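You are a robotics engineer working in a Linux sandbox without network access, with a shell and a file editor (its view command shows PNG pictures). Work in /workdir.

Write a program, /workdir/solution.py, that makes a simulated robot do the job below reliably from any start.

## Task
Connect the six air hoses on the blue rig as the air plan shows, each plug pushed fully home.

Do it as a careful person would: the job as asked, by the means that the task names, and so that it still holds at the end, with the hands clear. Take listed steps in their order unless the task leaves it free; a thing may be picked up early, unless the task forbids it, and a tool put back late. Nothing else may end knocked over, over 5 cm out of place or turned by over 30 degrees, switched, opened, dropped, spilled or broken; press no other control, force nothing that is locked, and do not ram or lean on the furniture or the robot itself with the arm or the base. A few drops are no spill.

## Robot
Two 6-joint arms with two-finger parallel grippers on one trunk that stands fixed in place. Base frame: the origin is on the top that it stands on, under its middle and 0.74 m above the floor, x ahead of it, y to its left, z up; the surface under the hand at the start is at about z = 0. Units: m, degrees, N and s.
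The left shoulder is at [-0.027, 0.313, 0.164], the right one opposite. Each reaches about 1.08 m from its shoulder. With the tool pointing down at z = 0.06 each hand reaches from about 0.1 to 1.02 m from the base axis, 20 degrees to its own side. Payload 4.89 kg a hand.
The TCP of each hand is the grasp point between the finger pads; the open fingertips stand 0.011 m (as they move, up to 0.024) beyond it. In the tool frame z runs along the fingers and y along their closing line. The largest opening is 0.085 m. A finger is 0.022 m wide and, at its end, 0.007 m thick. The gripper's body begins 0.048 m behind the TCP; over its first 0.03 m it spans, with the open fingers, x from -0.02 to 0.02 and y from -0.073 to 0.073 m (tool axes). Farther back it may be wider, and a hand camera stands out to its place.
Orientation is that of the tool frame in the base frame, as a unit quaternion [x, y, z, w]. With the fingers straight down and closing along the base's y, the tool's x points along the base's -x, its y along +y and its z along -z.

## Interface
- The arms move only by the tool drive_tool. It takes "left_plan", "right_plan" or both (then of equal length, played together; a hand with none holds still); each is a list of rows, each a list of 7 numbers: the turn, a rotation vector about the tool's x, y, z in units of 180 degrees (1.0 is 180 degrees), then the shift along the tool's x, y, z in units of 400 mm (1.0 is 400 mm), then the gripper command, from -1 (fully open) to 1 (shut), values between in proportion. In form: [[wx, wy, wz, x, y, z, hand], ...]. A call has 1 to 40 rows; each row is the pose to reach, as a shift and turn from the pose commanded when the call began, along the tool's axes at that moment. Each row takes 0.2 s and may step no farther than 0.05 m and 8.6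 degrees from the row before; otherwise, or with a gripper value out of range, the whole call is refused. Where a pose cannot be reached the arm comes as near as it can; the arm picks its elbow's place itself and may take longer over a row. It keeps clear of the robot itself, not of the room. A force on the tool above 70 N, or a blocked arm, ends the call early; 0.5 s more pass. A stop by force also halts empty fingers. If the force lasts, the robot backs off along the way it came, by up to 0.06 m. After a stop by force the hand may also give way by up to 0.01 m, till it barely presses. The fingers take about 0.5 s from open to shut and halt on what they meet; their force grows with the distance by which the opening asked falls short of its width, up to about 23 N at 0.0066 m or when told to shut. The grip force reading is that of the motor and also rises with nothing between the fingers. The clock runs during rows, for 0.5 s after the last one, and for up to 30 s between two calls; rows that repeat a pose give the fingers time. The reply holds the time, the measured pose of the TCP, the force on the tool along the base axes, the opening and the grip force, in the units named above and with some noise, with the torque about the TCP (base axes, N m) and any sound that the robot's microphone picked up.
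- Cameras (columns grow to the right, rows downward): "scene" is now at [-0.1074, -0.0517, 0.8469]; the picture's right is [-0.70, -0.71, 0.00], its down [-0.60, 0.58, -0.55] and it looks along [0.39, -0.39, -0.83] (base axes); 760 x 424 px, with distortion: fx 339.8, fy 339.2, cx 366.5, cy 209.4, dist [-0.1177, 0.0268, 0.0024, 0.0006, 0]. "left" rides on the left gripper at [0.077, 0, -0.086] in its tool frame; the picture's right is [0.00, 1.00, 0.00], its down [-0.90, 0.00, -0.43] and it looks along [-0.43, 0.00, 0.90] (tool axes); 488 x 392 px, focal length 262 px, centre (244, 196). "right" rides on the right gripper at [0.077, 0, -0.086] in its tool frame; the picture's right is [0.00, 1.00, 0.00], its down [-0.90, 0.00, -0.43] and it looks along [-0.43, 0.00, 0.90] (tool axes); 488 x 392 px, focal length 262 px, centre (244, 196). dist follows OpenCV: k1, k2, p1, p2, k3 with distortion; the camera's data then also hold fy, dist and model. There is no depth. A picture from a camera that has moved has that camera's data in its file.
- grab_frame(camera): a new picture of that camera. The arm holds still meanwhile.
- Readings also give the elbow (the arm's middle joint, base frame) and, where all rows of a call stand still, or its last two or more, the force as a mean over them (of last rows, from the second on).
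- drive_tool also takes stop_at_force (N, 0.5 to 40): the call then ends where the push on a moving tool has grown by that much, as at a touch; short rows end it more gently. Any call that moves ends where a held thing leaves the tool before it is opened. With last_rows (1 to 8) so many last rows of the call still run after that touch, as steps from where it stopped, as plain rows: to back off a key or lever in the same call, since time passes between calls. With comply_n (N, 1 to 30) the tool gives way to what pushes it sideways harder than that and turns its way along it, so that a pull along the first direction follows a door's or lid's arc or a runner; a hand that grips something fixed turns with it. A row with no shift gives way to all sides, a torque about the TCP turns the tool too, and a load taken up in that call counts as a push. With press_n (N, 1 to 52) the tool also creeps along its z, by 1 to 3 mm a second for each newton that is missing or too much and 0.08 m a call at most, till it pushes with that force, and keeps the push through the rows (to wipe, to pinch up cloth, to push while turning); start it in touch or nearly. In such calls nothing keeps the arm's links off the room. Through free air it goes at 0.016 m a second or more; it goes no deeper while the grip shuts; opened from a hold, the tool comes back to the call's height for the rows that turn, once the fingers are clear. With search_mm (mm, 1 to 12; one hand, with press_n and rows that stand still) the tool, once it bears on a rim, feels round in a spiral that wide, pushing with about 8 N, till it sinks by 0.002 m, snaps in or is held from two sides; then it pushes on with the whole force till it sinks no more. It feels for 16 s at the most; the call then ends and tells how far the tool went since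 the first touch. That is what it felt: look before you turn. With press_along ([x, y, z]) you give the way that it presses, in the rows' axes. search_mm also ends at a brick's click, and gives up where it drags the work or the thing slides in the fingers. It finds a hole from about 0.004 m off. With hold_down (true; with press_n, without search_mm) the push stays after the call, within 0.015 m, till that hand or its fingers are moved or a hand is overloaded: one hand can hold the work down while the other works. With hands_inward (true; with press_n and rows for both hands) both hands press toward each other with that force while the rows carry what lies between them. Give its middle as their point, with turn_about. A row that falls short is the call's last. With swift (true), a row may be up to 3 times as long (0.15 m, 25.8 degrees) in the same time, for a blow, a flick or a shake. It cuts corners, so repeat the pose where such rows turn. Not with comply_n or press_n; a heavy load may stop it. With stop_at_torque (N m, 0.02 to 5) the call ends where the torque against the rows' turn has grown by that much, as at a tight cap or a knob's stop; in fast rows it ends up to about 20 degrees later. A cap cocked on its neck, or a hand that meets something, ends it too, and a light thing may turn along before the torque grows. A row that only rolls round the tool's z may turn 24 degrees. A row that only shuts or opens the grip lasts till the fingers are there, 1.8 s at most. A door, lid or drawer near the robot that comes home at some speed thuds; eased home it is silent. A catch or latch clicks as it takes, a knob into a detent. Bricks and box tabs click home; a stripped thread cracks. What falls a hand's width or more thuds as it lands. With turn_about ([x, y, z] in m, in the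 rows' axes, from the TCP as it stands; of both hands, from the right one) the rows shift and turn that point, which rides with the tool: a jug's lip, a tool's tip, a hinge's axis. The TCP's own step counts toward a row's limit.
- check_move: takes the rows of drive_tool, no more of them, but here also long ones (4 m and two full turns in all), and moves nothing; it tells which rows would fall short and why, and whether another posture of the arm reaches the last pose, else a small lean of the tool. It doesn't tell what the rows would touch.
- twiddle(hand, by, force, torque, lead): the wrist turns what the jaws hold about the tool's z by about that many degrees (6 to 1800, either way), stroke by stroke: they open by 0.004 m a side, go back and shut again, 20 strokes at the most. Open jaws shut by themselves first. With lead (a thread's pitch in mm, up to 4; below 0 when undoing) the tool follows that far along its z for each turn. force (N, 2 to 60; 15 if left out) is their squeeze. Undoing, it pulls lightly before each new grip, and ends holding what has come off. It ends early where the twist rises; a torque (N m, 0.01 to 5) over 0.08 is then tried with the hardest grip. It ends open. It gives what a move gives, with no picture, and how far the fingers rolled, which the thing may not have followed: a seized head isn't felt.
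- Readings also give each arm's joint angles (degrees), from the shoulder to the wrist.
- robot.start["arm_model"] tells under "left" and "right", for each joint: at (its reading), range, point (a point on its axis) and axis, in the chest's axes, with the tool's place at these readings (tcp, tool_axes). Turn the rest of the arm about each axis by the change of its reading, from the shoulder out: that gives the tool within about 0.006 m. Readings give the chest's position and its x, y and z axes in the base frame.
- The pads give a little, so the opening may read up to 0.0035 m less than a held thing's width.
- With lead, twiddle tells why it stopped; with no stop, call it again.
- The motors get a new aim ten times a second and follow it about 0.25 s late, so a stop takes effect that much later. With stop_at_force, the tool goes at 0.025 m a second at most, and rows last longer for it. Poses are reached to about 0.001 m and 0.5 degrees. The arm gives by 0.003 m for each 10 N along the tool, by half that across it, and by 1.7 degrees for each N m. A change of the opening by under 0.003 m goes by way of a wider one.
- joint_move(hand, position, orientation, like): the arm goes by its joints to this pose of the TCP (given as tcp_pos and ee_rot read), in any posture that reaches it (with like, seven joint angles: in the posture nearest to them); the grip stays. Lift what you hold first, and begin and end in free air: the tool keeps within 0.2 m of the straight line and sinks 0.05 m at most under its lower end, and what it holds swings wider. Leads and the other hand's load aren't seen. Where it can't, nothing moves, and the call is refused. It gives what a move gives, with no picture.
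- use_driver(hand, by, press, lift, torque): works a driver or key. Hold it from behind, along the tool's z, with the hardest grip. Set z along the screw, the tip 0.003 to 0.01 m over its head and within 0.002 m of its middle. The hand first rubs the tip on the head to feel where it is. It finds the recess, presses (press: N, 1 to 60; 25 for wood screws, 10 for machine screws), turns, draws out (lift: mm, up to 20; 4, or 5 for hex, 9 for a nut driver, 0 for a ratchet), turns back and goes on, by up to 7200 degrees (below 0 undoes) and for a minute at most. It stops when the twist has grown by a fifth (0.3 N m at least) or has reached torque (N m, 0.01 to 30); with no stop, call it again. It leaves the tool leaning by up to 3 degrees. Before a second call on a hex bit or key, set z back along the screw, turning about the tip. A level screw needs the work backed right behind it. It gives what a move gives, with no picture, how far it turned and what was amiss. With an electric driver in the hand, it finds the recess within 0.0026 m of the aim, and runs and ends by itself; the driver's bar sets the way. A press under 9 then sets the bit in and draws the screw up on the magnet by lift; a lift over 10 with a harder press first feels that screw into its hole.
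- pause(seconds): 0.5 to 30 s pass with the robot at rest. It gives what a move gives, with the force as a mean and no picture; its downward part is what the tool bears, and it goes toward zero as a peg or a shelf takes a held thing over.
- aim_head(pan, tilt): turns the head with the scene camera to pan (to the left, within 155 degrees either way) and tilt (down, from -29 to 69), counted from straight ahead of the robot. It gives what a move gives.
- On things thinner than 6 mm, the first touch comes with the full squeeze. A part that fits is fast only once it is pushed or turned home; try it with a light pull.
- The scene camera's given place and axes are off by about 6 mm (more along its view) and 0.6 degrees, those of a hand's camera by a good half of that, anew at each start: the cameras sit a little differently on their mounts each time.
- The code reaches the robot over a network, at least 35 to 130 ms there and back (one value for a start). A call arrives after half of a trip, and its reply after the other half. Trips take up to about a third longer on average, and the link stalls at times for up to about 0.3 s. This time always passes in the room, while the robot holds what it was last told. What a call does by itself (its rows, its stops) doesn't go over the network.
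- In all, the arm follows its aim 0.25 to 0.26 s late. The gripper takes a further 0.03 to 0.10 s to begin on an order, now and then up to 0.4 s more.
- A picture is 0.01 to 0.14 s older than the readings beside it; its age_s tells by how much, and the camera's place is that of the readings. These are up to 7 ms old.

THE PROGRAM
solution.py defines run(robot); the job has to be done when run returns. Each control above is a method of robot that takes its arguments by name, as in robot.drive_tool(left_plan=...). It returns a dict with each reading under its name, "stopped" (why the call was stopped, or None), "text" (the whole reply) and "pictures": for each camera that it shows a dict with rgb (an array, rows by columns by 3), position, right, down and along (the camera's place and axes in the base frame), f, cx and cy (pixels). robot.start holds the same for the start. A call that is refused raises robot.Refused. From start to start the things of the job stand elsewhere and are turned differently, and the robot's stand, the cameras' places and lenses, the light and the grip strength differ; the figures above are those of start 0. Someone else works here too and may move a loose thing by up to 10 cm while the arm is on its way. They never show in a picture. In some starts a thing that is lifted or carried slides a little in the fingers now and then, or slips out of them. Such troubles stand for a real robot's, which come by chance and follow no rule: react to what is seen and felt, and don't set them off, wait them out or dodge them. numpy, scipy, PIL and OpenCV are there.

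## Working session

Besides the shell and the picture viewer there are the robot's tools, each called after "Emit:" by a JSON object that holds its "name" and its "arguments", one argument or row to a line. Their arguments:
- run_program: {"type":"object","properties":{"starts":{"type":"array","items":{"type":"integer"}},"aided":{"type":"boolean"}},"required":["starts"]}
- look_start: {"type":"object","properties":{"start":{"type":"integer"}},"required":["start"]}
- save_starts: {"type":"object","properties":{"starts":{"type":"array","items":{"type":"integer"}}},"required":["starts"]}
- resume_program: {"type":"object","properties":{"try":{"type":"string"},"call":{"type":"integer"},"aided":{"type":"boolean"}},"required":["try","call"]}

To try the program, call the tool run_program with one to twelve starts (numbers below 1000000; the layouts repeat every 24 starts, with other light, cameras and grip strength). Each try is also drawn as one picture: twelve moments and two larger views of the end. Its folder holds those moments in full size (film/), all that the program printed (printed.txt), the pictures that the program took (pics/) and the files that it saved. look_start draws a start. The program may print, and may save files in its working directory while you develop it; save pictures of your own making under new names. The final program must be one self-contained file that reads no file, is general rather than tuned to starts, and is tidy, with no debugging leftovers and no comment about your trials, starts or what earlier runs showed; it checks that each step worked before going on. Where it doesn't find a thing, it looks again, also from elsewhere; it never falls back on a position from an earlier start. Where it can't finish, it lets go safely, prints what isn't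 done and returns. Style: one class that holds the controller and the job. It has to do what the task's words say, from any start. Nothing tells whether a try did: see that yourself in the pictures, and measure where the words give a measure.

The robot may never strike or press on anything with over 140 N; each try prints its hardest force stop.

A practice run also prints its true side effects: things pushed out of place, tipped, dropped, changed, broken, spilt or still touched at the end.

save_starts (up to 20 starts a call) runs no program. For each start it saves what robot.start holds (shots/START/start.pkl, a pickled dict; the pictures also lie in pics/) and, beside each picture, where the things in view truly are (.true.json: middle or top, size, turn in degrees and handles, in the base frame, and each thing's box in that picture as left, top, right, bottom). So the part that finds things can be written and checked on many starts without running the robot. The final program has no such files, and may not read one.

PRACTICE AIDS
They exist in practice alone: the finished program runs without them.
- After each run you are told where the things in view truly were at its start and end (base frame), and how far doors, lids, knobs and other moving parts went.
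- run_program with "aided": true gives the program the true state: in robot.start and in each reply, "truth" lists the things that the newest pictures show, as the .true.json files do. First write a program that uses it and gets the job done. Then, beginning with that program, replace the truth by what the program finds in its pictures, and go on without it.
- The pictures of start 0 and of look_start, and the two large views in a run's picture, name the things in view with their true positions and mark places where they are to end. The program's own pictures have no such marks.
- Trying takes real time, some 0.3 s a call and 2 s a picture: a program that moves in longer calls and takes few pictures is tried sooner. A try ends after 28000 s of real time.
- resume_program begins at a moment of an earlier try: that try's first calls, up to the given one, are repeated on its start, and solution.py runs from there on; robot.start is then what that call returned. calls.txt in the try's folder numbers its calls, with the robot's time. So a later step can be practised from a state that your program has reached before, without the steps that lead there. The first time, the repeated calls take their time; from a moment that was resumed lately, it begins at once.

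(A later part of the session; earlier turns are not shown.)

```bash
cd /workdir; cat src/a_head.py src/b_motion.py
```

```text
"""Connects six air hoses on the blue rig as the air plan shows."""
import re
from copy import copy
from functools import lru_cache
from itertools import product
from types import SimpleNamespace

import cv2
import numpy as np
from scipy.interpolate import make_interp_spline
from scipy.ndimage import maximum_filter1d, minimum_filter1d, uniform_filter
from scipy.optimize import least_squares
from scipy.spatial.transform import Rotation, Slerp

HANDS = ("left", "right")
UP = np.array([0.0, 0.0, 1.0])
LEVEL = np.array([1.0, 1.0, 0.0])

# The right arm; the left one is its mirror image.
MIRROR = np.array([1.0, -1.0, 1.0])
SHOULDER = np.array([0.06, -0.42, 0.164])
JOINT_LOW = np.radians([-165, -90, 16, -60, 18, -168])
JOINT_HIGH = np.radians([165, 107, 160, 267, 162, 168])
JOINT_WEIGHT = np.array([1.6, 1.6, 1.2, 0.8, 0.6, 0.4])
FULL_GAP = 0.085
CAMERA_AT = np.array([0.077, 0.0, -0.086])
CAMERA_TILT = np.radians(25.5)

# The air plan, from the middle of the rig outward: the valve and the port of each hose.
PLAN = {"green": ("3", "KNOCK"), "black": ("2", "LIFT UP"), "blue": ("1", "LIFT DOWN"),
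        "yellow": ("4", "GATE SHUT"), "orange": ("5", "BLOW"), "red": ("6", "GATE OPEN")}

# The rig, from the middle of its plate: ports, and blocks as x, x, y, y, top.
PORTS = {
    "1": (0.069, 0.110, 0.070), "2": (0.069, 0.066, 0.070), "3": (0.069, 0.022, 0.070),
    "4": (0.069, -0.022, 0.070), "5": (0.069, -0.066, 0.070), "6": (0.069, -0.110, 0.070),
    "KNOCK": (-0.012, 0.070, 0.054), "BLOW": (-0.012, -0.064, 0.054),
    "LIFT UP": (-0.089, 0.099, 0.044), "LIFT DOWN": (-0.089, 0.045, 0.044),
    "GATE OPEN": (-0.089, -0.037, 0.044), "GATE SHUT": (-0.089, -0.091, 0.044),
}
PLATE = (-0.130, 0.130, -0.140, 0.140, 0.006)
SOLENOIDS = (0.087, 0.108, -0.126, 0.126, 0.056)
BLOCKS = [
    (0.036, 0.087, -0.128, 0.128, 0.070),
    (-0.043, 0.003, 0.044, 0.093, 0.054), (-0.043, 0.003, -0.089, -0.040, 0.054),
    (-0.119, -0.074, 0.021, 0.121, 0.044), (-0.119, -0.074, -0.115, -0.015, 0.044),
]
RIG_BOXES = [PLATE, SOLENOIDS] + BLOCKS

# Hue in degrees and saturation, against the white of the rig's blocks.
TINTS = {"blue": (221, 0.60), "green": (135, 0.52), "yellow": (46, 0.72), "orange": (23.5, 0.76), "red": (0.5, 0.68),
         "brass": (40.5, 0.68)}
# A plug's parts from its shoulder toward its tip: start, end, radius.
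STEM, SLEEVE, CONE, STUB = (0, 0.030, 0.00375), (-0.024, 0, 0.007), (-0.032, -0.024, 0.0047), (-0.045, -0.032, 0.003)
PLUG_WIDTH, HOSE_WIDTH, HOSE_LENGTH = 0.014, 0.006, 0.31
# Ways to hold a plug: the tool's lean from square to it in degrees, and 1 with the camera toward its tip.
GRIPS = [(10, -1), (20, -1), (30, -1), (40, -1), (48, 1), (55, 1), (62, 1)]
GRASP_GAP = 0.026
LEAD_IN = 0.075

# The robot's mast as spheres: x, y, z, radius.
MAST = np.vstack([[(0, 0, 0.0, 0.06), (0, 0, 0.05, 0.055), (-0.02, 0, 0.105, 0.04), (0.03, 0, 0.107, 0.036),
                   (0.068, 0, 0.107, 0.036)], np.linspace((0.005, 0, 0.1, 0.031), (-0.16, 0, 0.92, 0.031), 24)])


def unit(v):
    v = np.asarray(v, float)
    return v / np.maximum(np.linalg.norm(v, axis=-1, keepdims=True), 1e-12)


def heading(degrees):
    """Level unit vectors at these azimuths."""
    a = np.radians(degrees)
    return np.stack([np.cos(a), np.sin(a), np.zeros_like(a)], -1)


def frame(z, x):
    """Rotation matrices with this z axis and an x axis as near to the given one as can be."""
    z, x = np.broadcast_arrays(unit(z), np.asarray(x, float))
    x = unit(x - z * (x * z).sum(-1, keepdims=True))
    return np.stack([x, np.cross(z, x), z], -1)


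def distances(points, others):
    squared = (points * points).sum(-1)[..., None] + (others * others).sum(-1) - 2 * points @ others.T
    return np.sqrt(np.maximum(squared, 0))


def off_spheres(points, spheres):
    """The distance of each point from the nearest of these spheres, given as rows of x, y, z, radius."""
    return (distances(points, spheres[:, :3]) - spheres[:, 3]).min(-1, initial=1.0)


def box_distance(points, box):
    """Signed distance from a box that stands on the ground, given as x, x, y, y, top."""
    x, y, z = np.moveaxis(points, -1, 0)
    dx, dy, dz = np.maximum(box[0] - x, x - box[1]), np.maximum(box[2] - y, y - box[3]), z - box[4]
    outside = np.sqrt(np.maximum(dx, 0) ** 2 + np.maximum(dy, 0) ** 2 + np.maximum(dz, 0) ** 2)
    return outside + np.minimum(np.maximum(np.maximum(dx, dy), dz), 0)


def box_range(eye, sight, boxes):
    """How far these lines of sight go before they meet one of the boxes; 2 m at most."""
    nearest = np.full(sight.shape[:-1], 2.0)
    for x0, x1, y0, y1, top in boxes:
        low, high = [(np.array(corner) - eye) / (sight + 1e-9) for corner in ((x0, y0, -0.01), (x1, y1, top))]
        enter, leave = np.minimum(low, high).max(-1), np.maximum(low, high).min(-1)
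        nearest = np.where((0 < enter) & (enter < leave), np.minimum(nearest, enter), nearest)
    return nearest


def link_axes(q):
    """The right arm's directions: up, shoulder axis, upper arm, forearm, wrist link, tool z, x and y."""
    pan, lift, elbow, bend, swing, roll = [q[..., i, None] for i in range(6)]
    out = heading(np.degrees(pan[..., 0]))
    normal = np.cross(UP, out)
    upper = out * np.sin(lift) + UP * np.cos(lift)
    fore = out * np.sin(lift + elbow) + UP * np.cos(lift + elbow)
    wrist = out * np.cos(lift + elbow - bend) - UP * np.sin(lift + elbow - bend)
    z = normal * np.cos(swing) + np.cross(normal, wrist) * np.sin(swing)
    x = -wrist * np.cos(roll) - np.cross(z, wrist) * np.sin(roll)
    return np.stack([0 * out + UP, normal, upper, fore, wrist, z, x, np.cross(z, x)], -2)


def forward(hand, q):
    axes = link_axes(np.asarray(q, float))
    mirror = MIRROR if hand == "left" else 1.0
    p = SHOULDER + np.array([0, 0.134, 0.425, 0.392, 0.1, 0.242, 0, 0]) @ axes
    return p * mirror, frame(axes[..., 5, :] * mirror, axes[..., 6, :] * mirror)


def inverse(hand, p, rot):
    """Joint angles for tool poses, in the elbow-up posture; not a number where out of reach."""
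    mirror = MIRROR if hand == "left" else 1.0
    x, z = rot[..., 0] * mirror, rot[..., 2] * mirror
    w = p * mirror - 0.242 * z - SHOULDER
    with np.errstate(invalid="ignore", divide="ignore"):
        pan = np.arctan2(w[..., 1], w[..., 0]) - np.arcsin(0.134 / np.hypot(w[..., 0], w[..., 1]))
        out = heading(np.degrees(pan))
        normal = np.cross(UP, out)
        wrist = unit(np.cross(z, normal))
        v = w - 0.1 * wrist
        reach, rise = (v * out).sum(-1), v[..., 2]
        elbow = np.arccos((reach ** 2 + rise ** 2 - 0.425 ** 2 - 0.392 ** 2) / (2 * 0.425 * 0.392))
        lift = np.arctan2(reach, rise) - np.arctan2(0.392 * np.sin(elbow), 0.425 + 0.392 * np.cos(elbow))
        bend = (lift + elbow - np.arctan2(-wrist[..., 2], (wrist * out).sum(-1)) + 1.33) % (2 * np.pi) - 1.33
        roll = np.arctan2(-(x * np.cross(z, wrist)).sum(-1), -(x * wrist).sum(-1))
        swing = np.arccos((z * normal).sum(-1))
        return np.stack([wrap(pan), lift, elbow, bend, swing, roll], -1)


def finger_reach(gap):
    """How far the fingertips stand beyond the TCP at this opening."""
    return np.sqrt(0.0575 ** 2 - (0.037 - (0.0854 - gap) / 2) ** 2) - 0.033


@lru_cache(maxsize=None)
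def arm_model(gap):
    """The arm as spheres: part (base, upper arm, forearm, wrist, hand, finger), weights of link_axes, radius."""
    def chain(part, start, end, radius, count):
        return [[part, *c, *[0] * (8 - len(c)), radius] for c in np.linspace(start, end, count)]

    wrist = [0, 0.134, 0.425, 0.392, 0.1]
    tip, half = finger_reach(gap), gap / 2
    hand = [(4, 0, 0, -0.115, 0.040), (4, 0, 0, -0.092, 0.038), (4, 0.083, 0, -0.099, 0.022),
            (4, 0.055, 0, -0.117, 0.014)]
    for s in (-1, 1):
        hand += [(4, 0, s * 0.047, -0.072, 0.020), (4, 0, s * (0.034 + 0.5 * half), tip - 0.068, 0.015),
                 (4, 0, s * (0.006 + 0.6 * half), tip - 0.062, 0.018), (4, 0, s * (0.017 + half), tip - 0.047, 0.015)]
        for x in (-0.007, 0.007):
            hand += [(5, x, s * (0.008 + half), tip - 0.028, 0.008), (5, x, s * (0.005 + half), tip - 0.015, 0.005),
                     (5, x, s * (0.004 + half), tip - 0.004, 0.004)]
    table = np.array(
        chain(0, [-0.13], [0.02], 0.062, 4)
        + chain(1, [0, 0.05], [0, 0.155], 0.062, 3) + chain(1, [0, 0.138, 0.05], [0, 0.138, 0.375], 0.052, 7)
        + chain(2, [0, 0.02, 0.425], [0, 0.155, 0.425], 0.062, 3)
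        + chain(2, [0, 0.007, 0.425, 0.06], [0, 0.007, 0.425, 0.35], 0.042, 7)
        + chain(3, [0, -0.013, 0.425, 0.392], [0, 0.095, 0.425, 0.392], 0.043, 3)
        + chain(3, wrist[:4] + [-0.015], wrist[:4] + [0.06], 0.043, 3)
        + chain(3, wrist + [-0.02], wrist + [0.10], 0.042, 4)
        + [[part, *wrist, 0.242 + z, x, y, radius] for part, x, y, z, radius in hand])
    return table[:, 0], table[:, 1:9], table[:, 9]


def arm_spheres(hand, q, gap):
    part, weights, radius = arm_model(gap)
    return part, (SHOULDER + weights @ link_axes(q)) * (MIRROR if hand == "left" else 1.0), radius


def project(view, points):
    c = (np.asarray(points, float) - view.pos) @ view.rot.T
    depth = np.maximum(c[..., 2], 1e-3)
    x, y = c[..., 0] / depth, c[..., 1] / depth
    if view.dist.any():
        k1, k2, p1, p2, k3 = view.dist
        r2 = np.minimum(x * x + y * y, 2.5)
        k = 1 + r2 * (k1 + r2 * (k2 + r2 * k3))
        x, y = x * k + 2 * p1 * x * y + p2 * (r2 + 2 * x * x), y * k + p1 * (r2 + 2 * y * y) + 2 * p2 * x * y
    return np.stack([view.lens[0, 0] * x + view.lens[0, 2], view.lens[1, 1] * y + view.lens[1, 2]], -1)


def rays(view, pixels):
    flat = cv2.undistortPoints(np.asarray(pixels, float).reshape(-1, 1, 2), view.lens, view.dist)[:, 0]
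    return unit(np.column_stack([flat, np.ones(len(flat))]) @ view.rot).reshape(np.shape(pixels)[:-1] + (3,))


def sample(image, pixels):
    """The image's values at these pixel positions; zero outside it."""
    flat = np.clip(pixels, -9, 9999).astype(np.float32).reshape(-1, 2)
    grid = np.concatenate([flat, np.zeros((-len(flat) % 1024, 2), np.float32)]).reshape(-1, 1024, 2)
    out = cv2.remap(image, grid, None, cv2.INTER_LINEAR).reshape((-1,) + image.shape[2:])
    return out[:len(flat)].reshape(pixels.shape[:-1] + image.shape[2:])


def visible(view, points):
    """From 0 to 1, whether a picture shows these points, unhidden by the robot and the rig."""
    pixels = project(view, points)
    behind = np.linalg.norm(points - view.pos, axis=-1) - sample(view.range, pixels)
    return sample(view.clear, pixels) * ramp(behind, 0.015, 0.005)


def ramp(value, low, high):
    return np.clip((value - low) / (high - low), 0, 1)


def plug_frame(azimuth, pitch):
    """Axes of a held plug (toward the hand's side, across, toward the tip); it points down at pitch 0."""
    level, pitch = heading(np.degrees(azimuth)), np.asarray(pitch)[..., None]
    return frame(level * np.sin(pitch) - UP * np.cos(pitch), level * np.cos(pitch) + UP * np.sin(pitch))


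def grip_pose(lean, face, depth):
    """The tool's place and axes in the plug's frame, with the fingers ending this far beyond its axis."""
    s, c = np.sin(np.radians(lean)), np.cos(np.radians(lean))
    z = np.array([-c, 0, s])
    fingertip = np.array([0.011 * abs(s) - depth, 0, -0.004 - 0.011 * c])
    return fingertip - finger_reach(PLUG_WIDTH) * z, frame(z, face * np.array([s, 0, c]))


def twin_port(port):
    """The port that the air plan joins to this one."""
    return next(pair[pair[0] == port] for pair in PLAN.values() if port in pair)


def plug_at(colour, shoulder, along, score=1.0):
    return SimpleNamespace(colour=colour, shoulder=shoulder, along=along, score=score, middle=shoulder - 0.012 * along)


def laid_flat(shoulder, along, tolerance):
    """A plug's pose, set flat on the table if it nearly is."""
    if abs(shoulder[2] + along[2] * SLEEVE[0] / 2 - SLEEVE[2]) > tolerance or abs(along[2]) > 0.055:
        return shoulder, along
    return np.r_[shoulder[:2], SLEEVE[2]], unit(along * LEVEL)


def hose_curve(start, end, end_way=UP):
    """The arch of a hose between the shoulders of an upright plug and of one whose hose leaves along end_way."""
    start, end = start - CONE[0] * UP, end - CONE[0] * end_way
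    t = np.linspace(0, 1, 31)[:, None]
    rise = np.linspace(0.02, 0.25, 47)[:, None, None]
    curves = ((1 - t) ** 3 * start + 3 * t * (1 - t) ** 2 * (start + rise * UP)
              + 3 * t ** 2 * (1 - t) * (end + rise * end_way) + t ** 3 * end)
    return curves[np.abs(np.linalg.norm(np.diff(curves, axis=1), axis=-1).sum(-1) - HOSE_LENGTH).argmin()]


def wrap(angle):
    return (angle + np.pi) % (2 * np.pi) - np.pi


class Failed(Exception):
    """A step did not work."""


class HoseJob:
    def __init__(self, robot):
        self.robot, self.state = robot, robot.start
        self.aim = {hand: self.pose(hand) for hand in HANDS}
        self.gap = {hand: FULL_GAP for hand in HANDS}
        self.mount = {camera: np.zeros(6) for camera in HANDS + ("scene",)}
        self.white = {camera: np.ones(3, np.float32) for camera in HANDS + ("scene",)}
        self.rig = None
        self.rig_fit = {}
        self.refused = {hand: [] for hand in HANDS}
        self.parking = {}
        self.seated = {}
        self.hoses = {}
        self.loose = {}
        self.lying = {}
        self.missed = []
        self.mistaken = []
        self.laid = []
        self.handy = {}
        self.outlook = {}
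        self.failures = dict.fromkeys(PLAN, 0)
        self.detours = dict.fromkeys(PLAN, 0)
        self.overview = {}
        self.working = None
        self.rng = np.random.default_rng(0)

    # ------------------------------------------------------------------ the room

    def pose(self, hand):
        return np.array(self.state[hand + "_tcp_pos"]), Rotation.from_quat(self.state[hand + "_ee_rot"]).as_matrix()

    def joints(self, hand):
        return inverse(hand, *self.aim[hand])

    def port(self, name, hand=None):
        """Where a port is, as measured with this hand's camera."""
        if hand not in self.rig_fit:
            return self.rig + PORTS[name]
        fit = self.rig_fit[hand]
        return fit[:3] + Rotation.from_rotvec(fit[3:]).apply(PORTS[name])

    def body(self, hand, q=None):
        """An arm as it stands, or at these joint angles, as rows of x, y, z, radius."""
        _, centres, radius = arm_spheres(hand, self.joints(hand) if q is None else q, max(self.gap[hand], PLUG_WIDTH))
        return np.column_stack([centres, radius])

    def feet(self):
        """The feet of the mast and the arms, as rows of x, y, z, radius."""
        return np.vstack([MAST[:2]] + [self.body(hand)[:1] * [1, 1, 0, 1.5] for hand in HANDS])

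    def seated_plugs(self, hand):
        """The plugs that are home, as rows of x, y, z, radius."""
        return np.reshape([(*self.port(name, hand) + UP * z, radius) for name in self.seated
                           for z, radius in ((0.007, 0.0075), (0.017, 0.0075), (0.028, 0.0055))], (-1, 4))
< truncated lines 328-408 >
...in(far_tree, key=lambda nodes: np.linalg.norm(nodes[-1] - steps[last]))
            if free(edge(steps[last], far[-1])).all():
                path = (tree[-1] + far[::-1])[::-1 if turn % 2 else 1]
                for _ in range(40):
                    s, t = np.sort(self.rng.uniform(0, len(path) - 1, 2))
                    a, b = [path[int(u)] + u % 1 * (path[int(u) + 1] - path[int(u)]) for u in (s, t)]
                    if int(s) < int(t) and free(edge(a, b)).all():
                        path = path[:int(s) + 1] + [a, b] + path[int(t) + 1:]
                break
        return path and np.concatenate([edge(a, b)[1:] for a, b in zip(path, path[1:])]) / scale

    def rows(self, hand, points, rots):
        p0, r0 = self.aim[hand]
        grip = np.full(len(points), np.clip(1 - 2 * self.gap[hand] / FULL_GAP, -1, 1))
        turns = Rotation.from_matrix(r0.T @ rots).as_rotvec() / np.pi
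        return {hand + "_plan": np.column_stack([turns, (points - p0) @ r0 / 0.4, grip]).tolist()}

    def drive(self, hand, points, rots, **options):
        """Sends tool poses as one call. Returns whether the call ran to its end."""
        self.state = self.robot.drive_tool(**self.rows(hand, points, rots), **options)
        short = re.search(r"out of reach.*?row (\d+)", self.state["text"])
        if short:
            row = min(int(short[1]), len(points) - 1)
            self.refused[hand].append(np.nan_to_num(inverse(hand, points[row], rots[row])))
        whole = not short and not self.state["stopped"]
        self.aim[hand] = (points[-1], rots[-1]) if whole and "press_n" not in options else self.pose(hand)
        return whole

    def follow(self, hand, points, rots, speed=1.0):
        """Drives through tool poses in even rows, as long as the speed allows."""
        points, rots = np.vstack([self.aim[hand][0], points]), Rotation.from_matrix(np.vstack([[self.aim[hand][1]], rots]))
        spans = np.maximum(np.linalg.norm(np.diff(points, axis=0), axis=1) / 0.04, (rots[:-1].inv() * rots[1:]).magnitude() / 0.14)
        marks = np.append(0, np.cumsum(spans / speed + 1e-9))
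        at = np.append(np.linspace(0, marks[-1], int(marks[-1]) + 2)[1:], marks[-1])
        points, rots = make_interp_spline(marks, points, 1)(at), Slerp(marks, rots)(at).as_matrix()
        return all(self.drive(hand, points[k:k + 40], rots[k:k + 40]) for k in range(0, len(at), 40))

    def way_out(self, hand, q, room):
        """Steps that draw the hand back along its fingers till it has this much room, as far as that helps."""
        p, rot = forward(hand, q)
        steps = inverse(hand, p - np.arange(0, 0.13, 0.01)[:, None] * rot[:, 2], rot[None])
        margins = self.margins(hand, steps, room=room)
        useful = (margins[:-1].min(-1) < 0) & (margins[1:] > np.minimum(margins[:-1] - 0.001, 0.002)).all(-1)
        useful &= np.abs(np.diff(steps, axis=0)).max(-1) < 0.3
        return np.vstack([q, steps[1:np.argmin(np.append(useful, False)) + 1]])

    def go(self, hand, goal, room=0.03):
        """Takes the empty hand to these joint angles on a path that keeps clear of everything."""
        for share in (1, 1, 0.5, 0.2, 0.2):
            leave, arrive = self.way_out(hand, self.joints(hand), room), self.way_out(hand, goal, room)[::-1]
            steps = self.route(leave[-1], arrive[0], JOINT_WEIGHT, lambda q: self.margins(hand, q, room=room * share))
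            if steps is None:
                continue
            if self.follow(hand, *forward(hand, np.vstack([leave, steps, arrive]))):
                return
            if self.state["stopped"]:
                raise Failed("the %s arm was stopped: %s" % (hand, self.state["stopped"]))
        raise Failed("no free way for the %s arm" % hand)

    def line(self, hand, p=None, rot=None, gap=None, step=0.03, hold=1, **options):
        """A straight move, or with no pose a change of the opening alone."""
        p0, r0 = self.aim[hand]
        p, rot = p0 if p is None else p, r0 if rot is None else rot
        if gap is not None:
            self.gap[hand] = gap
        turn = Rotation.from_matrix(r0.T @ rot).as_rotvec()
        count = max(1, int(np.ceil(max(np.linalg.norm(p - p0) / step, np.linalg.norm(turn) / np.radians(6)))))
        t = np.minimum(np.arange(1, count + hold + 1) / count, 1)[:, None]
        return self.drive(hand, p0 + t * (p - p0), r0 @ Rotation.from_rotvec(t * turn).as_matrix(), **options)

    def choose_parking(self):
        """For each arm, a raised posture out of the other one's way."""
        q = np.radians([[pan, lift, elbow, lift + elbow + tilt, swing, 0] for pan in range(-120, 31, 10)
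                        for lift, elbow in ((-10, 60), (0, 40), (-20, 60)) for tilt in (0, 45) for swing in (90, 130)])
        for hand in HANDS:
            lane = np.linspace(self.body(HANDS[hand == "left"])[0, :3], self.rig, 8) * LEVEL + UP * 0.45
            part, centres, radius = arm_spheres(hand, q, FULL_GAP)
            away = (distances(centres, lane).min(-1) - radius)[:, part > 2].min(-1)
            merit = np.minimum(away, 0.42) + 5 * np.minimum(self.clearance(hand, q, alone=True), 0.025)
            self.parking[hand] = q[np.argmax(merit - 0.01 * np.abs(q - np.radians([0, -10, 60, 50, 90, 0])).sum(-1))]

    def park(self, hand):
        if np.abs(self.parking[hand] - self.joints(hand)).max() > 0.05:
            self.go(hand, self.parking[hand])

    # ------------------------------------------------------------------ looking

    def view_of(self, camera, picture):
        u, _, vt = np.linalg.svd(np.array([picture["right"], picture["down"], picture["along"]], float))
        lens = np.array([[picture["f"], 0, picture["cx"] - 0.5], [0, picture.get("fy", picture["f"]), picture["cy"] - 0.5],
                         [0, 0, 1]])
        view = SimpleNamespace(camera=camera, rgb=picture["rgb"], given=(np.array(picture["position"], float), u @ vt),
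                               lens=lens, dist=np.array(picture.get("dist", np.zeros(5)), float), maps={})
        self.place(view, self.mount[camera])
        spheres = np.vstack([self.body(hand) for hand in HANDS] + [MAST])
        offset, radius = spheres[:, :3] - view.pos, spheres[:, 3] * 1.15 + 0.001
        distance = np.linalg.norm(offset, axis=1)
        outside = distance > radius + (0.1 if camera == "scene" else 0.012)
        height, width = view.rgb.shape[:2]
        pixels = np.stack(np.meshgrid(np.arange(1.5, width, 4), np.arange(1.5, height, 4)), -1)
        sight = rays(view, pixels)
        hidden = (sight @ offset[outside].T > np.sqrt(distance[outside] ** 2 - radius[outside] ** 2)).any(-1)
        view.clear = cv2.resize(1 - hidden.astype(np.float32), (width, height))
        if self.rig is not None:
            view.range = cv2.resize(box_range(view.pos - self.rig, sight, RIG_BOXES).astype(np.float32), (width, height))
        return view

    @staticmethod
    def place(view, mount):
        pos, rot = view.given
        view.pos, view.rot = pos + mount[:3] @ rot, Rotation.from_rotvec(mount[3:]).as_matrix() @ rot

    def look(self, camera):
        return self.view_of(camera, self.robot.grab_frame(camera=camera)["pictures"][camera])

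    def look_at(self, hand, targets, ranges, elevations, cost=None, room=0.03):
        """Takes a picture of some points from a free vantage: near, unhidden and low in cost(way back, camera axes)."""
        targets = np.atleast_2d(targets)
        azimuth, elevation, roll, distance = np.reshape(
            np.meshgrid(np.arange(0, 360, 20), np.radians(elevations), np.arange(0, 360, 45), ranges), (4, -1))
        back = heading(azimuth) * np.cos(elevation)[:, None] + UP * np.sin(elevation)[:, None]
        eye = targets.mean(0) + back * distance[:, None]
        axes = frame(-back, heading(azimuth + 90)) @ frame(UP, heading(roll))
        rot = axes @ Rotation.from_rotvec([0, CAMERA_TILT - (0.17 if self.gap[hand] < 0.05 else 0.04), 0]).as_matrix()
        q = inverse(hand, eye - rot @ CAMERA_AT, rot)
        total = 0.2 * np.abs((q - self.joints(hand)) * JOINT_WEIGHT).max(-1) + 4 * (distance - ranges[0])
        total = total + (cost(back, axes) if cost else 0)
        total[~np.all((q >= JOINT_LOW) & (q <= JOINT_HIGH), -1)] = np.inf
        order = np.argsort(total)[:np.isfinite(total).sum()]
        fixed = np.vstack([self.body(HANDS[hand == "left"]), MAST, self.seated_plugs(hand)])
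        for k in range(0, len(order), 400):
            free = order[k:k + 400][self.clearance(hand, q[order[k:k + 400]], room=room) > 0.004]
            if len(free) == 0:
                continue
            part, own, radius = arm_spheres(hand, q[free], max(self.gap[hand], PLUG_WIDTH))
            centres = np.concatenate([own, np.tile(fixed[:, :3], (len(free), 1, 1))], 1) - eye[free, None]
            radius, length = np.append(radius, fixed[:, 3]), np.linalg.norm(centres, axis=-1)[:, None]
            sight = targets - eye[free, None]
            along = unit(sight) @ centres.transpose(0, 2, 1)
            between = (along > 0.03) & (along < np.linalg.norm(sight, axis=-1, keepdims=True))
            hidden = (between & (length ** 2 - along ** 2 < (1.2 * radius) ** 2)).any(-1)
            local = sight @ axes[free]
            hidden |= (np.abs(local[..., :2]) > local[..., 2:] * (0.55, 0.8)).any(-1)
            hidden |= box_range(eye[free, None] - self.rig, unit(sight), BLOCKS) < np.linalg.norm(sight, axis=-1) - 0.005
            self.go(hand, q[free[np.argmin(total[free] + 6 * hidden.mean(-1))]], room)
            return self.look(hand)
        return None

    # ------------------------------------------------------------------ the rig

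    def find_rig(self):
        """Finds the blue plate with its white blocks; the head looks round if the first pictures don't show it."""
        x, y = np.mgrid[-0.2:0.95:0.005, -1.1:1.1:0.005]
        grid = np.stack([*np.mgrid[-32:33, -34:35] * 0.005, np.full((65, 69), -1.0)], -1)
        plate = (box_distance(grid, PLATE) < -0.002) & np.all([box_distance(grid, b) > 0.004 for b in RIG_BOXES[1:]], 0)
        layers = [(PLATE[4], plate - 0.7 * (box_distance(grid, PLATE) > 0.003))]
        layers += [(block[4], -1.0 * (box_distance(grid, block) < -0.003)) for block in BLOCKS]
        views = [self.view_of(camera, picture) for camera, picture in self.state["pictures"].items()]
        score = np.zeros(x.shape)
        for pan in (0, -50, 50, None):
            for view in views:
                rgb = cv2.GaussianBlur(view.rgb.astype(np.float32), (0, 0), 0.7) + 6
                blue = ramp(np.log(rgb[..., 2] / rgb[..., 0]), 0.2, 0.5) * view.clear
                for z, kernel in layers:
                    seen = sample(blue, project(view, np.stack([x, y, 0 * x + z], -1)))
                    score += cv2.filter2D(seen, -1, kernel / plate.sum(), borderType=cv2.BORDER_CONSTANT)
            if score.max() > 0.22:
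                self.rig = np.array([x.flat[score.argmax()], y.flat[score.argmax()], 0.0])
                return
            if pan is not None:
                self.state = self.robot.aim_head(pan=pan, tilt=55)
                views = [self.look("scene")]
        raise Failed("the rig was not found")

    def port_scores(self, view, reach):
        """For each port, how well a blue ring fits at each half millimetre round its expected place."""
        rgb = view.rgb.astype(np.float32) + 8
        blue = np.log(rgb[..., 2] / rgb[..., 0])
        radius = np.hypot(*np.mgrid[-24:25, -24:25]) * 0.0005
        ring = ((radius > 0.0046) & (radius < 0.0078)) - 0.4 * ((radius >= 0.0078) & (radius < 0.0098))
        ring = cv2.GaussianBlur(ring.astype(np.float32), (0, 0), 1.2)
        n = 24 + round(reach / 0.0005)
        grid = np.stack([*np.mgrid[-n:n + 1, -n:n + 1] * 0.0005, np.zeros((2 * n + 1, 2 * n + 1))], -1)
        return {name: cv2.matchTemplate(sample(blue, project(view, self.port(name, view.camera) + grid)), ring,
                                        cv2.TM_CCOEFF_NORMED) for name in PORTS}

    def spot_ports(self, view, reach):
        """The pixel positions of the ports that a picture shows clearly."""
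        found = {}
        for name, score in self.port_scores(view, reach).items():
            i, j = np.unravel_index(score.argmax(), score.shape)
            if score[i, j] > 0.8 and 0 < min(i, j) and max(i, j) < len(score) - 1:
                shift = [k - len(score) // 2 + 0.5 * (a - c) / (a - 2 * b + c)
                         for k, (a, b, c) in ((i, score[i - 1:i + 2, j]), (j, score[i, j - 1:j + 2]))]
                found[name] = project(view, self.port(name, view.camera) + np.append(shift, 0) * 0.0005)
        return found

    def calibrate(self, hand):
        """Measures the rig's pose and the seat of this hand's camera from pictures of the ports."""
        views = []

        def novelty(back, axes):
            likeness = [(axes[..., 0] @ -v.rot[1]) * 0.5 + 2 * back @ -v.rot[2] for v in views]
            return np.max(likeness, 0) if views else -2 * back[:, 2]

        def errors(x):
            self.rig_fit[hand] = x[:6]
            out = [x[2:3] / 0.01, x[3:5] / 0.01, x[6:9] / 0.03, x[9:] / 0.05]
            for view, found in zip(views, spots):
                self.place(view, x[6:])
                out += [project(view, self.port(name, hand)) - pixel for name, pixel in found.items()]
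            return np.concatenate(out)

        x = np.r_[self.rig, np.zeros(9)]
        for _ in range(7):
            view = self.look_at(hand, [self.port(name) for name in PORTS], (0.3, 0.37), (50, 65, 85), novelty, 0.06)
            if view is None:
                break
            if not views:
                total = sum(cv2.dilate(s, np.ones((5, 5))) for s in self.port_scores(view, 0.035).values())
                x[:2] += (np.array(np.unravel_index(total.argmax(), total.shape)) - len(total) // 2) * 0.0005
                self.rig_fit[hand] = x[:6]
            views.append(view)
            spots = [self.spot_ports(v, 0.012) for v in views]
            x = least_squares(errors, x, loss="soft_l1", f_scale=0.3, x_scale="jac").x
            spread = np.median(np.abs(errors(x)))
            self.rig, self.mount[hand] = np.append(x[:2], 0), x[6:]
            if sum(len(found) >= 6 for found in spots) >= 4 and spread < 0.4:
                self.balance(hand, views)
                return views
        self.rig_fit.pop(hand, None)
        self.mount[hand] = np.zeros(6)
        return []

    def balance(self, camera, views):
        """Takes the camera's white from the tops of the blocks."""
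        spots = np.array([self.port(name, camera) + (0.003, side, 0) for name in PORTS for side in (-0.014, 0.014)])
        seen = np.vstack([sample(view.rgb * (view.clear[..., None] > 0.9), project(view, spots)) for view in views])
        seen = seen[(seen.max(1) < 245) & (seen.min(1) > 30)].astype(np.float32)
        if len(seen):
            self.white[camera] = np.median(seen / seen[:, 1:2], 0)
```

```bash
cd /workdir; sed -n 50,140p src/b_motion.py
```

```text
        """The feet of the mast and the arms, as rows of x, y, z, radius."""
        return np.vstack([MAST[:2]] + [self.body(hand)[:1] * [1, 1, 0, 1.5] for hand in HANDS])

    def seated_plugs(self, hand):
        """The plugs that are home, as rows of x, y, z, radius."""
        return np.reshape([(*self.port(name, hand) + UP * z, radius) for name in self.seated
                           for z, radius in ((0.007, 0.0075), (0.017, 0.0075), (0.028, 0.0055))], (-1, 4))

    def hose_points(self, but=None):
        """The room that the hoses on the rig may take up, as rows of x, y, z, radius."""
        sway = np.sin(np.linspace(0, np.pi, 31))
        return np.vstack([MAST[:0]] + [np.column_stack([hose, 0.003 + sway * (0.045 if colour in self.loose else 0.012)])
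                                       for colour, hose in self.hoses.items() if colour != but])

    def off_rig(self, points):
        return np.min([box_distance(points - self.rig, box) for box in RIG_BOXES], 0)

    def off_card(self, points):
        x, y, z = np.moveaxis(points - self.rig, -1, 0)
        return 0.91 * box_distance(np.stack([x - 0.45 * z, y, z], -1), (0.128, 1.0, -0.33, 0.33, 0.27))

    def margins(self, hand, q, gap=None, room=0.0, alone=False, but=None):
        """The arm's free distance from each kind of obstacle, in columns.

        With room, further columns ask for that much more, also from the hoses but one.
        Alone, the other arm counts as parked.
        """
        flat = np.reshape(q, (-1, 6))
        out = np.full((len(flat), 16), -1.0)
        valid = np.flatnonzero(np.all((flat >= JOINT_LOW) & (flat <= JOINT_HIGH), -1))
        second = HANDS[hand == "left"]
        other = self.body(second, self.parking.get(second) if alone else None)
        for rows in np.array_split(valid, len(valid) // 400 + 1) if len(valid) else []:
            part, p, r = arm_spheres(hand, flat[rows], max(self.gap[hand] if gap is None else gap, PLUG_WIDTH))
            rel, moving, outer, links = p - self.rig, part > 0, part > 2, r + np.where(part < 4, 0.012, 0.0)
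            own = np.linalg.norm(p[:, outer, None] - p[:, None, part < 3], axis=-1) - r[part < 3]
            refused = np.reshape(self.refused[hand] + [np.full(6, 9.0)], (-1, 6))
            table, rig, mast, arm, *rest, hoses = [m.min(-1) for m in (
                (p[..., 2] - links - 0.025 * (part < 4))[:, outer],
                self.off_rig(p[:, outer]) - links[outer],
                off_spheres(p, MAST) - r - np.where(part < 4, 0.03, 0.012),
                off_spheres(p, other) - r - 0.05,
                (np.minimum(0.366 - rel[..., 0], rel[..., 1] + 0.516) - r)[:, moving],
                (box_distance(rel, (-1.5, -0.495, -0.6, -0.12, 0.92)) - r)[:, moving],
                (self.off_card(p) - links)[:, moving],
                own[..., part[part < 3] < 2].min(-1) - r[outer] - 0.035,
                (own[..., part[part < 3] == 2].min(-1) - r[outer] - 0.025)[:, part[outer] > 3],
                0.2 * distances(flat[rows] * JOINT_WEIGHT, refused * JOINT_WEIGHT) - 0.025,
                off_spheres(p[:, outer], self.seated_plugs(hand)) - links[outer],
                off_spheres(p[:, outer], self.hose_points(but) if room else MAST[:0]) - r[outer])]
            out[rows] = np.column_stack([table, rig, mast, arm, *rest, table - room, rig - room, mast - room / 3,
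                                         arm - room / 2, hoses - room])
        return out.reshape(np.shape(q)[:-1] + (16,))

    def clearance(self, hand, q, **options):
        return self.margins(hand, q, **options).min(-1)

    # ------------------------------------------------------------------ moving

    def route(self, start, goal, scale, margins, turns=600):
        """Fine steps from start to goal with no margin below zero, by a tree from each end; None if none is found.

        A margin that is below zero at an end may be as low near that end.
        """
        ends = np.array([start, goal]) * scale
        slack = np.minimum(margins(ends / scale) - 0.002, 0)
        if slack.min() < -0.5:
            return None

        def edge(a, b):
            return np.linspace(a, b, int(np.abs(b - a).max() / 0.035) + 2)

        def free(steps):
            near = ramp(np.abs(steps[:, None] - ends).max(-1), 0.8, 0.25)
            return (margins(steps / scale) >= (near[..., None] * slack).min(1)).all(-1)

        path = list(ends) if free(edge(*ends)).all() else None
        trees = [[[ends[0]]], [[ends[1]]]]
        for turn in range(0 if path else turns):
            tree, far_tree = trees[turn % 2], trees[1 - turn % 2]
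            target = ends[0] + (ends[1] - ends[0]) * self.rng.random() + self.rng.normal(size=len(start)) * (0.2 + turn / 300)
            branch = min(tree, key=lambda nodes: np.linalg.norm(nodes[-1] - target))
            steps = edge(branch[-1], target)[:30]
            last = np.argmin(np.append(free(steps), False)) - 2
            if last < 1:
                continue
            tree.append(branch + [steps[last]])
            far = min(far_tree, key=lambda nodes: np.linalg.norm(nodes[-1] - steps[last]))
            if free(edge(steps[last], far[-1])).all():
                path = (tree[-1] + far[::-1])[::-1 if turn % 2 else 1]
                for _ in range(40):
```

```bash
cd /workdir; cat src/c_plugs.py
```

```text
    # ------------------------------------------------------------------ finding plugs

    def tint(self, view, colour):
        """How much each pixel looks like this colour, from 0 to 1."""
        if colour not in view.maps:
            rgb = cv2.GaussianBlur(view.rgb.astype(np.float32), (0, 0), 0.6) / self.white[view.camera]
            hue, saturation, value = cv2.split(cv2.cvtColor(rgb, cv2.COLOR_RGB2HSV))
            if colour == "black":
                level = cv2.blur(cv2.morphologyEx(cv2.medianBlur(value, 5), cv2.MORPH_CLOSE, np.ones((35, 35))), (25, 25))
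                level = np.maximum(level, 0.8 * np.median(value[view.clear > 0.5]))
                like = ramp(value / level, 0.8, 0.5) * ramp(saturation - 1.5 / (value + 1), 0.13, 0.06)
            elif colour == "steel":
                like = ramp(saturation, 0.13, 0.07)
            else:
                off = np.radians(hue - TINTS[colour][0])
                like = ramp(saturation * np.cos(off) / TINTS[colour][1], 0.3, 0.8)
                like *= ramp(saturation * np.abs(np.sin(off)), *((0.06, 0.025) if colour == "blue" else (0.16, 0.08)))
            view.maps[colour] = like.astype(np.float32)
        return view.maps[colour]

    def sleeve_votes(self, colour, views, points, blind):
        """How well a sleeve-sized blob with brass nearby shows at each point.

        A picture that doesn't see a point counts against it with the share given as blind.
        """
        votes, weights = 0, 0.05
        for view in views:
            pixels = project(view, points)
            seen = visible(view, points)
            if seen.max() < 0.5:
                continue
            scale = view.lens[0, 0] / np.median((points[seen > 0.5] - view.pos) @ view.rot[2])
            like = self.tint(view, colour) * view.clear
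            core, wide = (cv2.GaussianBlur(like, (0, 0), scale * size) for size in (0.0035, 0.011))
            reach = 2 * int(scale * 0.02) + 1
            brass = cv2.dilate(cv2.GaussianBlur(self.tint(view, "brass"), (0, 0), scale * 0.002), np.ones((reach, reach)))
            weight = min(scale / 600, 1.5) ** 2
            votes = votes + weight * seen * sample((core - 0.7 * wide) * ramp(brass, -0.2, 0.5), pixels)
            weights = weights + weight * np.maximum(seen, blind)
        return votes / weights + np.zeros(len(points))

    def plug_scores(self, colour, views, shoulder, along, blind=0.0):
        """How well plugs at these poses fit the pictures, from 0 to 1."""
        sleeve = ((-0.0045, 0.0054), (0, 0.007), (0.0045, 0.0054), (-0.0105, 0), (0.0105, 0))
        spots = np.array([(t, *side) for side in sleeve for t in (-0.020, -0.012, -0.004)]
                         + [(t, 0, 0.0037) for t in (0.011, 0.018, 0.025)]
                         + [(-0.0285, -0.0015, 0.004), (-0.0285, 0.0015, 0.004), (-0.039, 0, 0.003)])
        total, weights = 0, 0.05
        for view in views:
            across = np.cross(along, unit(shoulder - view.pos))
            axes = np.stack([along, unit(across), np.cross(along, unit(across))], -2)
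            points = shoulder[..., None, :] + spots @ axes
            pixels = project(view, points)
            like = sample(self.tint(view, colour), pixels)
            rows = like[..., :15].reshape(like.shape[:-1] + (5, 3)).mean(-1)
            fill = 0.5 * rows[..., :3].mean(-1) + 0.5 * np.minimum(rows[..., 0], rows[..., 2])
            brass = sample(self.tint(view, "brass"), pixels[..., 18:20, :]).mean(-1)
            clear = visible(view, points[..., [0, 1, 18, 15, 16, 17], :])
            steel = sample(self.tint(view, "steel"), pixels[..., 15:18, :]) * (1 - 0.7 * like[..., 15:18])
            steel = (0.5 + (steel - 0.5) * clear[..., 3:]).mean(-1)
            score = (fill * (1 - 0.6 * rows[..., 3:].mean(-1)) * ramp(brass, -0.25, 0.7) * ramp(steel, -0.7, 0.6)
                     * ramp(like[..., 20], -2, 0.5))
            seen = clear[..., :3].min(-1) * ramp(np.linalg.norm(across, axis=-1), 0, 0.7)
            weight = np.minimum(0.45 / np.linalg.norm(shoulder - view.pos, axis=-1), 1.5) ** 2
            total, weights = total + weight * seen * score, weights + weight * np.maximum(seen, blind)
        return total / weights

    @staticmethod
    def draw_plug(sight, eye, shoulder, along, blur):
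        """Which share of each line of sight meets the plug's stem, sleeve, cone and first bit of hose."""
        cosine = sight @ along
        sine = np.sqrt(np.maximum(1 - cosine ** 2, 0.02))
        offset = shoulder - eye
        aside = np.abs(sight @ np.cross(offset, along)) / sine
        place = (cosine * (sight @ offset) - offset @ along) / sine ** 2
        shares = []
        for start, end, radius in (STEM, SLEEVE, CONE, STUB):
            cap = np.abs(cosine) * np.sqrt(np.maximum(radius ** 2 - aside ** 2, 0))
            edges = (radius - aside, (place - start) * sine + cap, (end - place) * sine + cap)
            shares.append(np.prod([0.5 + 0.5 * np.tanh(edge / blur) for edge in edges], 0))
        rest = 1.0
        for k in (3, 2, 1, 0) if offset @ along > 0 else (0, 1, 2, 3):
            shares[k], rest = shares[k] * rest, rest * (1 - shares[k])
        return shares

    def fit_plug(self, colour, views, shoulder, along, prior):
        """Refines a plug's pose against the pictures; prior(shoulder, along) gives further errors to keep small."""
        for softness in (2.0, 0.9):
            patches = []
            for view in views:
                scale = view.lens[0, 0] / max((shoulder - view.pos) @ view.rot[2], 0.05)
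                ends = np.clip(project(view, shoulder + np.outer([-0.028, 0.008], along)), -999, 999).round().astype(int)
                area = cv2.line(np.zeros(view.clear.shape, np.uint8), *map(tuple, ends.tolist()), 1, int(0.024 * scale) + 2)
                v, u = np.nonzero(area * (view.clear > 0.9) * (view.range > np.linalg.norm(shoulder - view.pos) - 0.03))
                keep = (u + v) % 2 == 0 if len(u) > 1200 else slice(None)
                u, v = u[keep], v[keep]
                if len(u) < 30:
                    continue
                sight, blur = rays(view, np.stack([u, v], -1)), softness / scale
                weight = 1 - self.draw_plug(sight, view.pos, shoulder + 0.001 * along, along, blur)[0] * (colour == "black")
                for name in [name for name in self.seated if self.seated[name] == colour]:
                    weight *= ramp(sum(self.draw_plug(sight, view.pos, self.port(name, view.camera), -UP, 0.001)), 0.2, 0.02)
                patches.append((view.pos, sight, blur, weight, self.tint(view, colour)[v, u], self.tint(view, "brass")[v, u]))
            base, axes = shoulder, frame(along, np.roll(along, 1) + 0.3)

            def pose(x):
                return base + x[:3] * 0.001, unit(axes @ [x[3] * 0.03, x[4] * 0.03, 1])

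            def errors(x):
                out = [prior(*pose(x)), 0.02 * x]
                for eye, sight, blur, weight, like, brass in patches:
                    _, sleeve, cone, stub = self.draw_plug(sight, eye, *pose(x), blur)
                    if colour == "yellow":
                        out += [weight * (sleeve + stub + cone - np.maximum(like, brass))]
                    else:
                        out += [weight * (sleeve + stub - like), 0.7 * weight * (cone - brass)]
                return np.concatenate(out)

            shoulder, along = pose(least_squares(errors, np.zeros(5), max_nfev=12, xtol=1e-2, ftol=1e-3).x)
        return shoulder, along

    @staticmethod
    def lying_prior(lying):
        return lambda shoulder, along: (shoulder[2] + along[2] * np.array([0, -0.024]) - 0.007) / (0.002 if lying else 1.0)

    def find_plugs(self, colour, views, centre, size, lying, count=6):
        """The plugs of one colour that the pictures show in a box, best first."""
        step = max(0.003, np.sqrt(size[0] * size[1]) / (110 if lying else 55))
        axes = [c + np.arange(-s, s + 1e-6, step) for c, s in zip(centre, size)]
        points = np.stack(np.meshgrid(*axes), -1).reshape(-1, 3)
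        seated = self.seated_plugs(views[-1].camera)
        points = points[np.minimum(np.minimum(self.off_rig(points), points[:, 2]), off_spheres(points, seated)) > 0.003]
        blind = 0.0 if lying else 0.5
        votes = self.sleeve_votes(colour, views, points, blind)
        if lying:
            ways = heading(np.arange(0, 360, 10))
        else:
            height = np.linspace(-0.998, 0.6, 350)
            ways = heading(137.508 * np.arange(350)) * np.sqrt(1 - height[:, None] ** 2) + UP * height[:, None]
        shifts = np.array([0.006, 0.009, 0.012, 0.015, 0.018])[:, None, None]
        guesses = []
        for _ in range(3 * count):
            if votes.max() < 0.12:
                break
            middle = points[votes.argmax()]
            votes[np.linalg.norm(points - middle, axis=1) < 0.011] = 0
            shoulders, alongs = np.broadcast_arrays(middle + shifts * ways, ways)
            scores = self.plug_scores(colour, views, shoulders, alongs, blind)
            k = np.unravel_index(scores.argmax(), scores.shape)
            guesses.append((scores[k], shoulders[k], alongs[k]))

        plugs = []
        for score, shoulder, along in sorted(guesses, key=lambda guess: -guess[0])[:count]:
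            if score > 0.15:
                shoulder, along = self.fit_plug(colour, views, shoulder, along, self.lying_prior(lying))
                score = float(self.plug_scores(colour, views, shoulder, along, blind))
                plugs.append(plug_at(colour, *laid_flat(shoulder, along, 0.0025), score))
        plugs.sort(key=lambda plug: -plug.score)
        return [plug for k, plug in enumerate(plugs) if plug.score > 0.3 and off_spheres(plug.middle, seated) > 0.002
                and all(np.linalg.norm(plug.middle - other.middle) > 0.011 for other in plugs[:k])]

    def hose_evidence(self, colour, views, points, ways):
        """How well a thin line of this colour shows at these points and runs these ways, from 0 to 1."""
        total, weights = 0, 0.05
        for view in views:
            across = 0.008 * unit(np.cross(ways, points - view.pos))
            middle, left, right = sample(self.tint(view, colour), project(view, [points, points + across, points - across]))
            weight = visible(view, points) * np.minimum(0.45 / np.linalg.norm(points - view.pos, axis=-1), 1.2) ** 2
            total, weights = total + weight * np.sqrt(np.maximum(middle - 0.5 * (left + right), 0)), weights + weight
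        return (total / weights) ** 2

    def trace(self, plug, twin, views):
        """Follows a hose through the pictures from one of its plugs, toward the other if that is known."""
        count = 39
        step = HOSE_LENGTH / count
        bends = np.array([(0, 0, 1)] + [UP + np.tan(bend) * way for bend, number in ((0.12, 4), (0.26, 8), (0.45, 12))
                                        for way in heading(np.arange(number) * 360 / number)])
        views = sorted(views, key=lambda view: -visible(view, plug.shoulder - np.outer([0, 0.08, 0.16], plug.along)).sum()
                       / np.linalg.norm(view.pos - plug.shoulder))[:3]
        lines, ways, scores = (plug.shoulder + CONE[0] * plug.along)[None, None], -plug.along[None], np.zeros(1)
        for k in range(count):
            ways = unit(bends) @ frame(ways, UP + [1e-3, 0, 0]).transpose(0, 2, 1)
            points = lines[:, -1:] + step * ways
            points[..., 2] = np.maximum(points[..., 2], HOSE_WIDTH / 2)
            ways = unit(points - lines[:, -1:])
            scores = scores[:, None] + self.hose_evidence(plug.colour, views, points, ways)
            scores -= (bends[:, :2] ** 2).sum(-1) + 0.12 * ramp(points[..., 2], 0.003, 0.012)
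            if twin is not None:
                rest = np.linalg.norm(points - twin.shoulder - CONE[0] * twin.along, axis=-1)
                scores -= 20 * np.maximum(rest - (count - k) * step, 0)
            order = np.argsort(-scores, None)[:2500]
            cells = np.hstack([points.reshape(-1, 3)[order] // 0.003, ways.reshape(-1, 3)[order] // 0.25]) @ 31.0 ** np.arange(6)
            keep = np.unravel_index(order[np.sort(np.unique(cells, return_index=True)[1])[:400]], scores.shape)
            lines, ways, scores = np.hstack([lines[keep[0]], points[keep][:, None]]), ways[keep], scores[keep]
        return lines[0]
```

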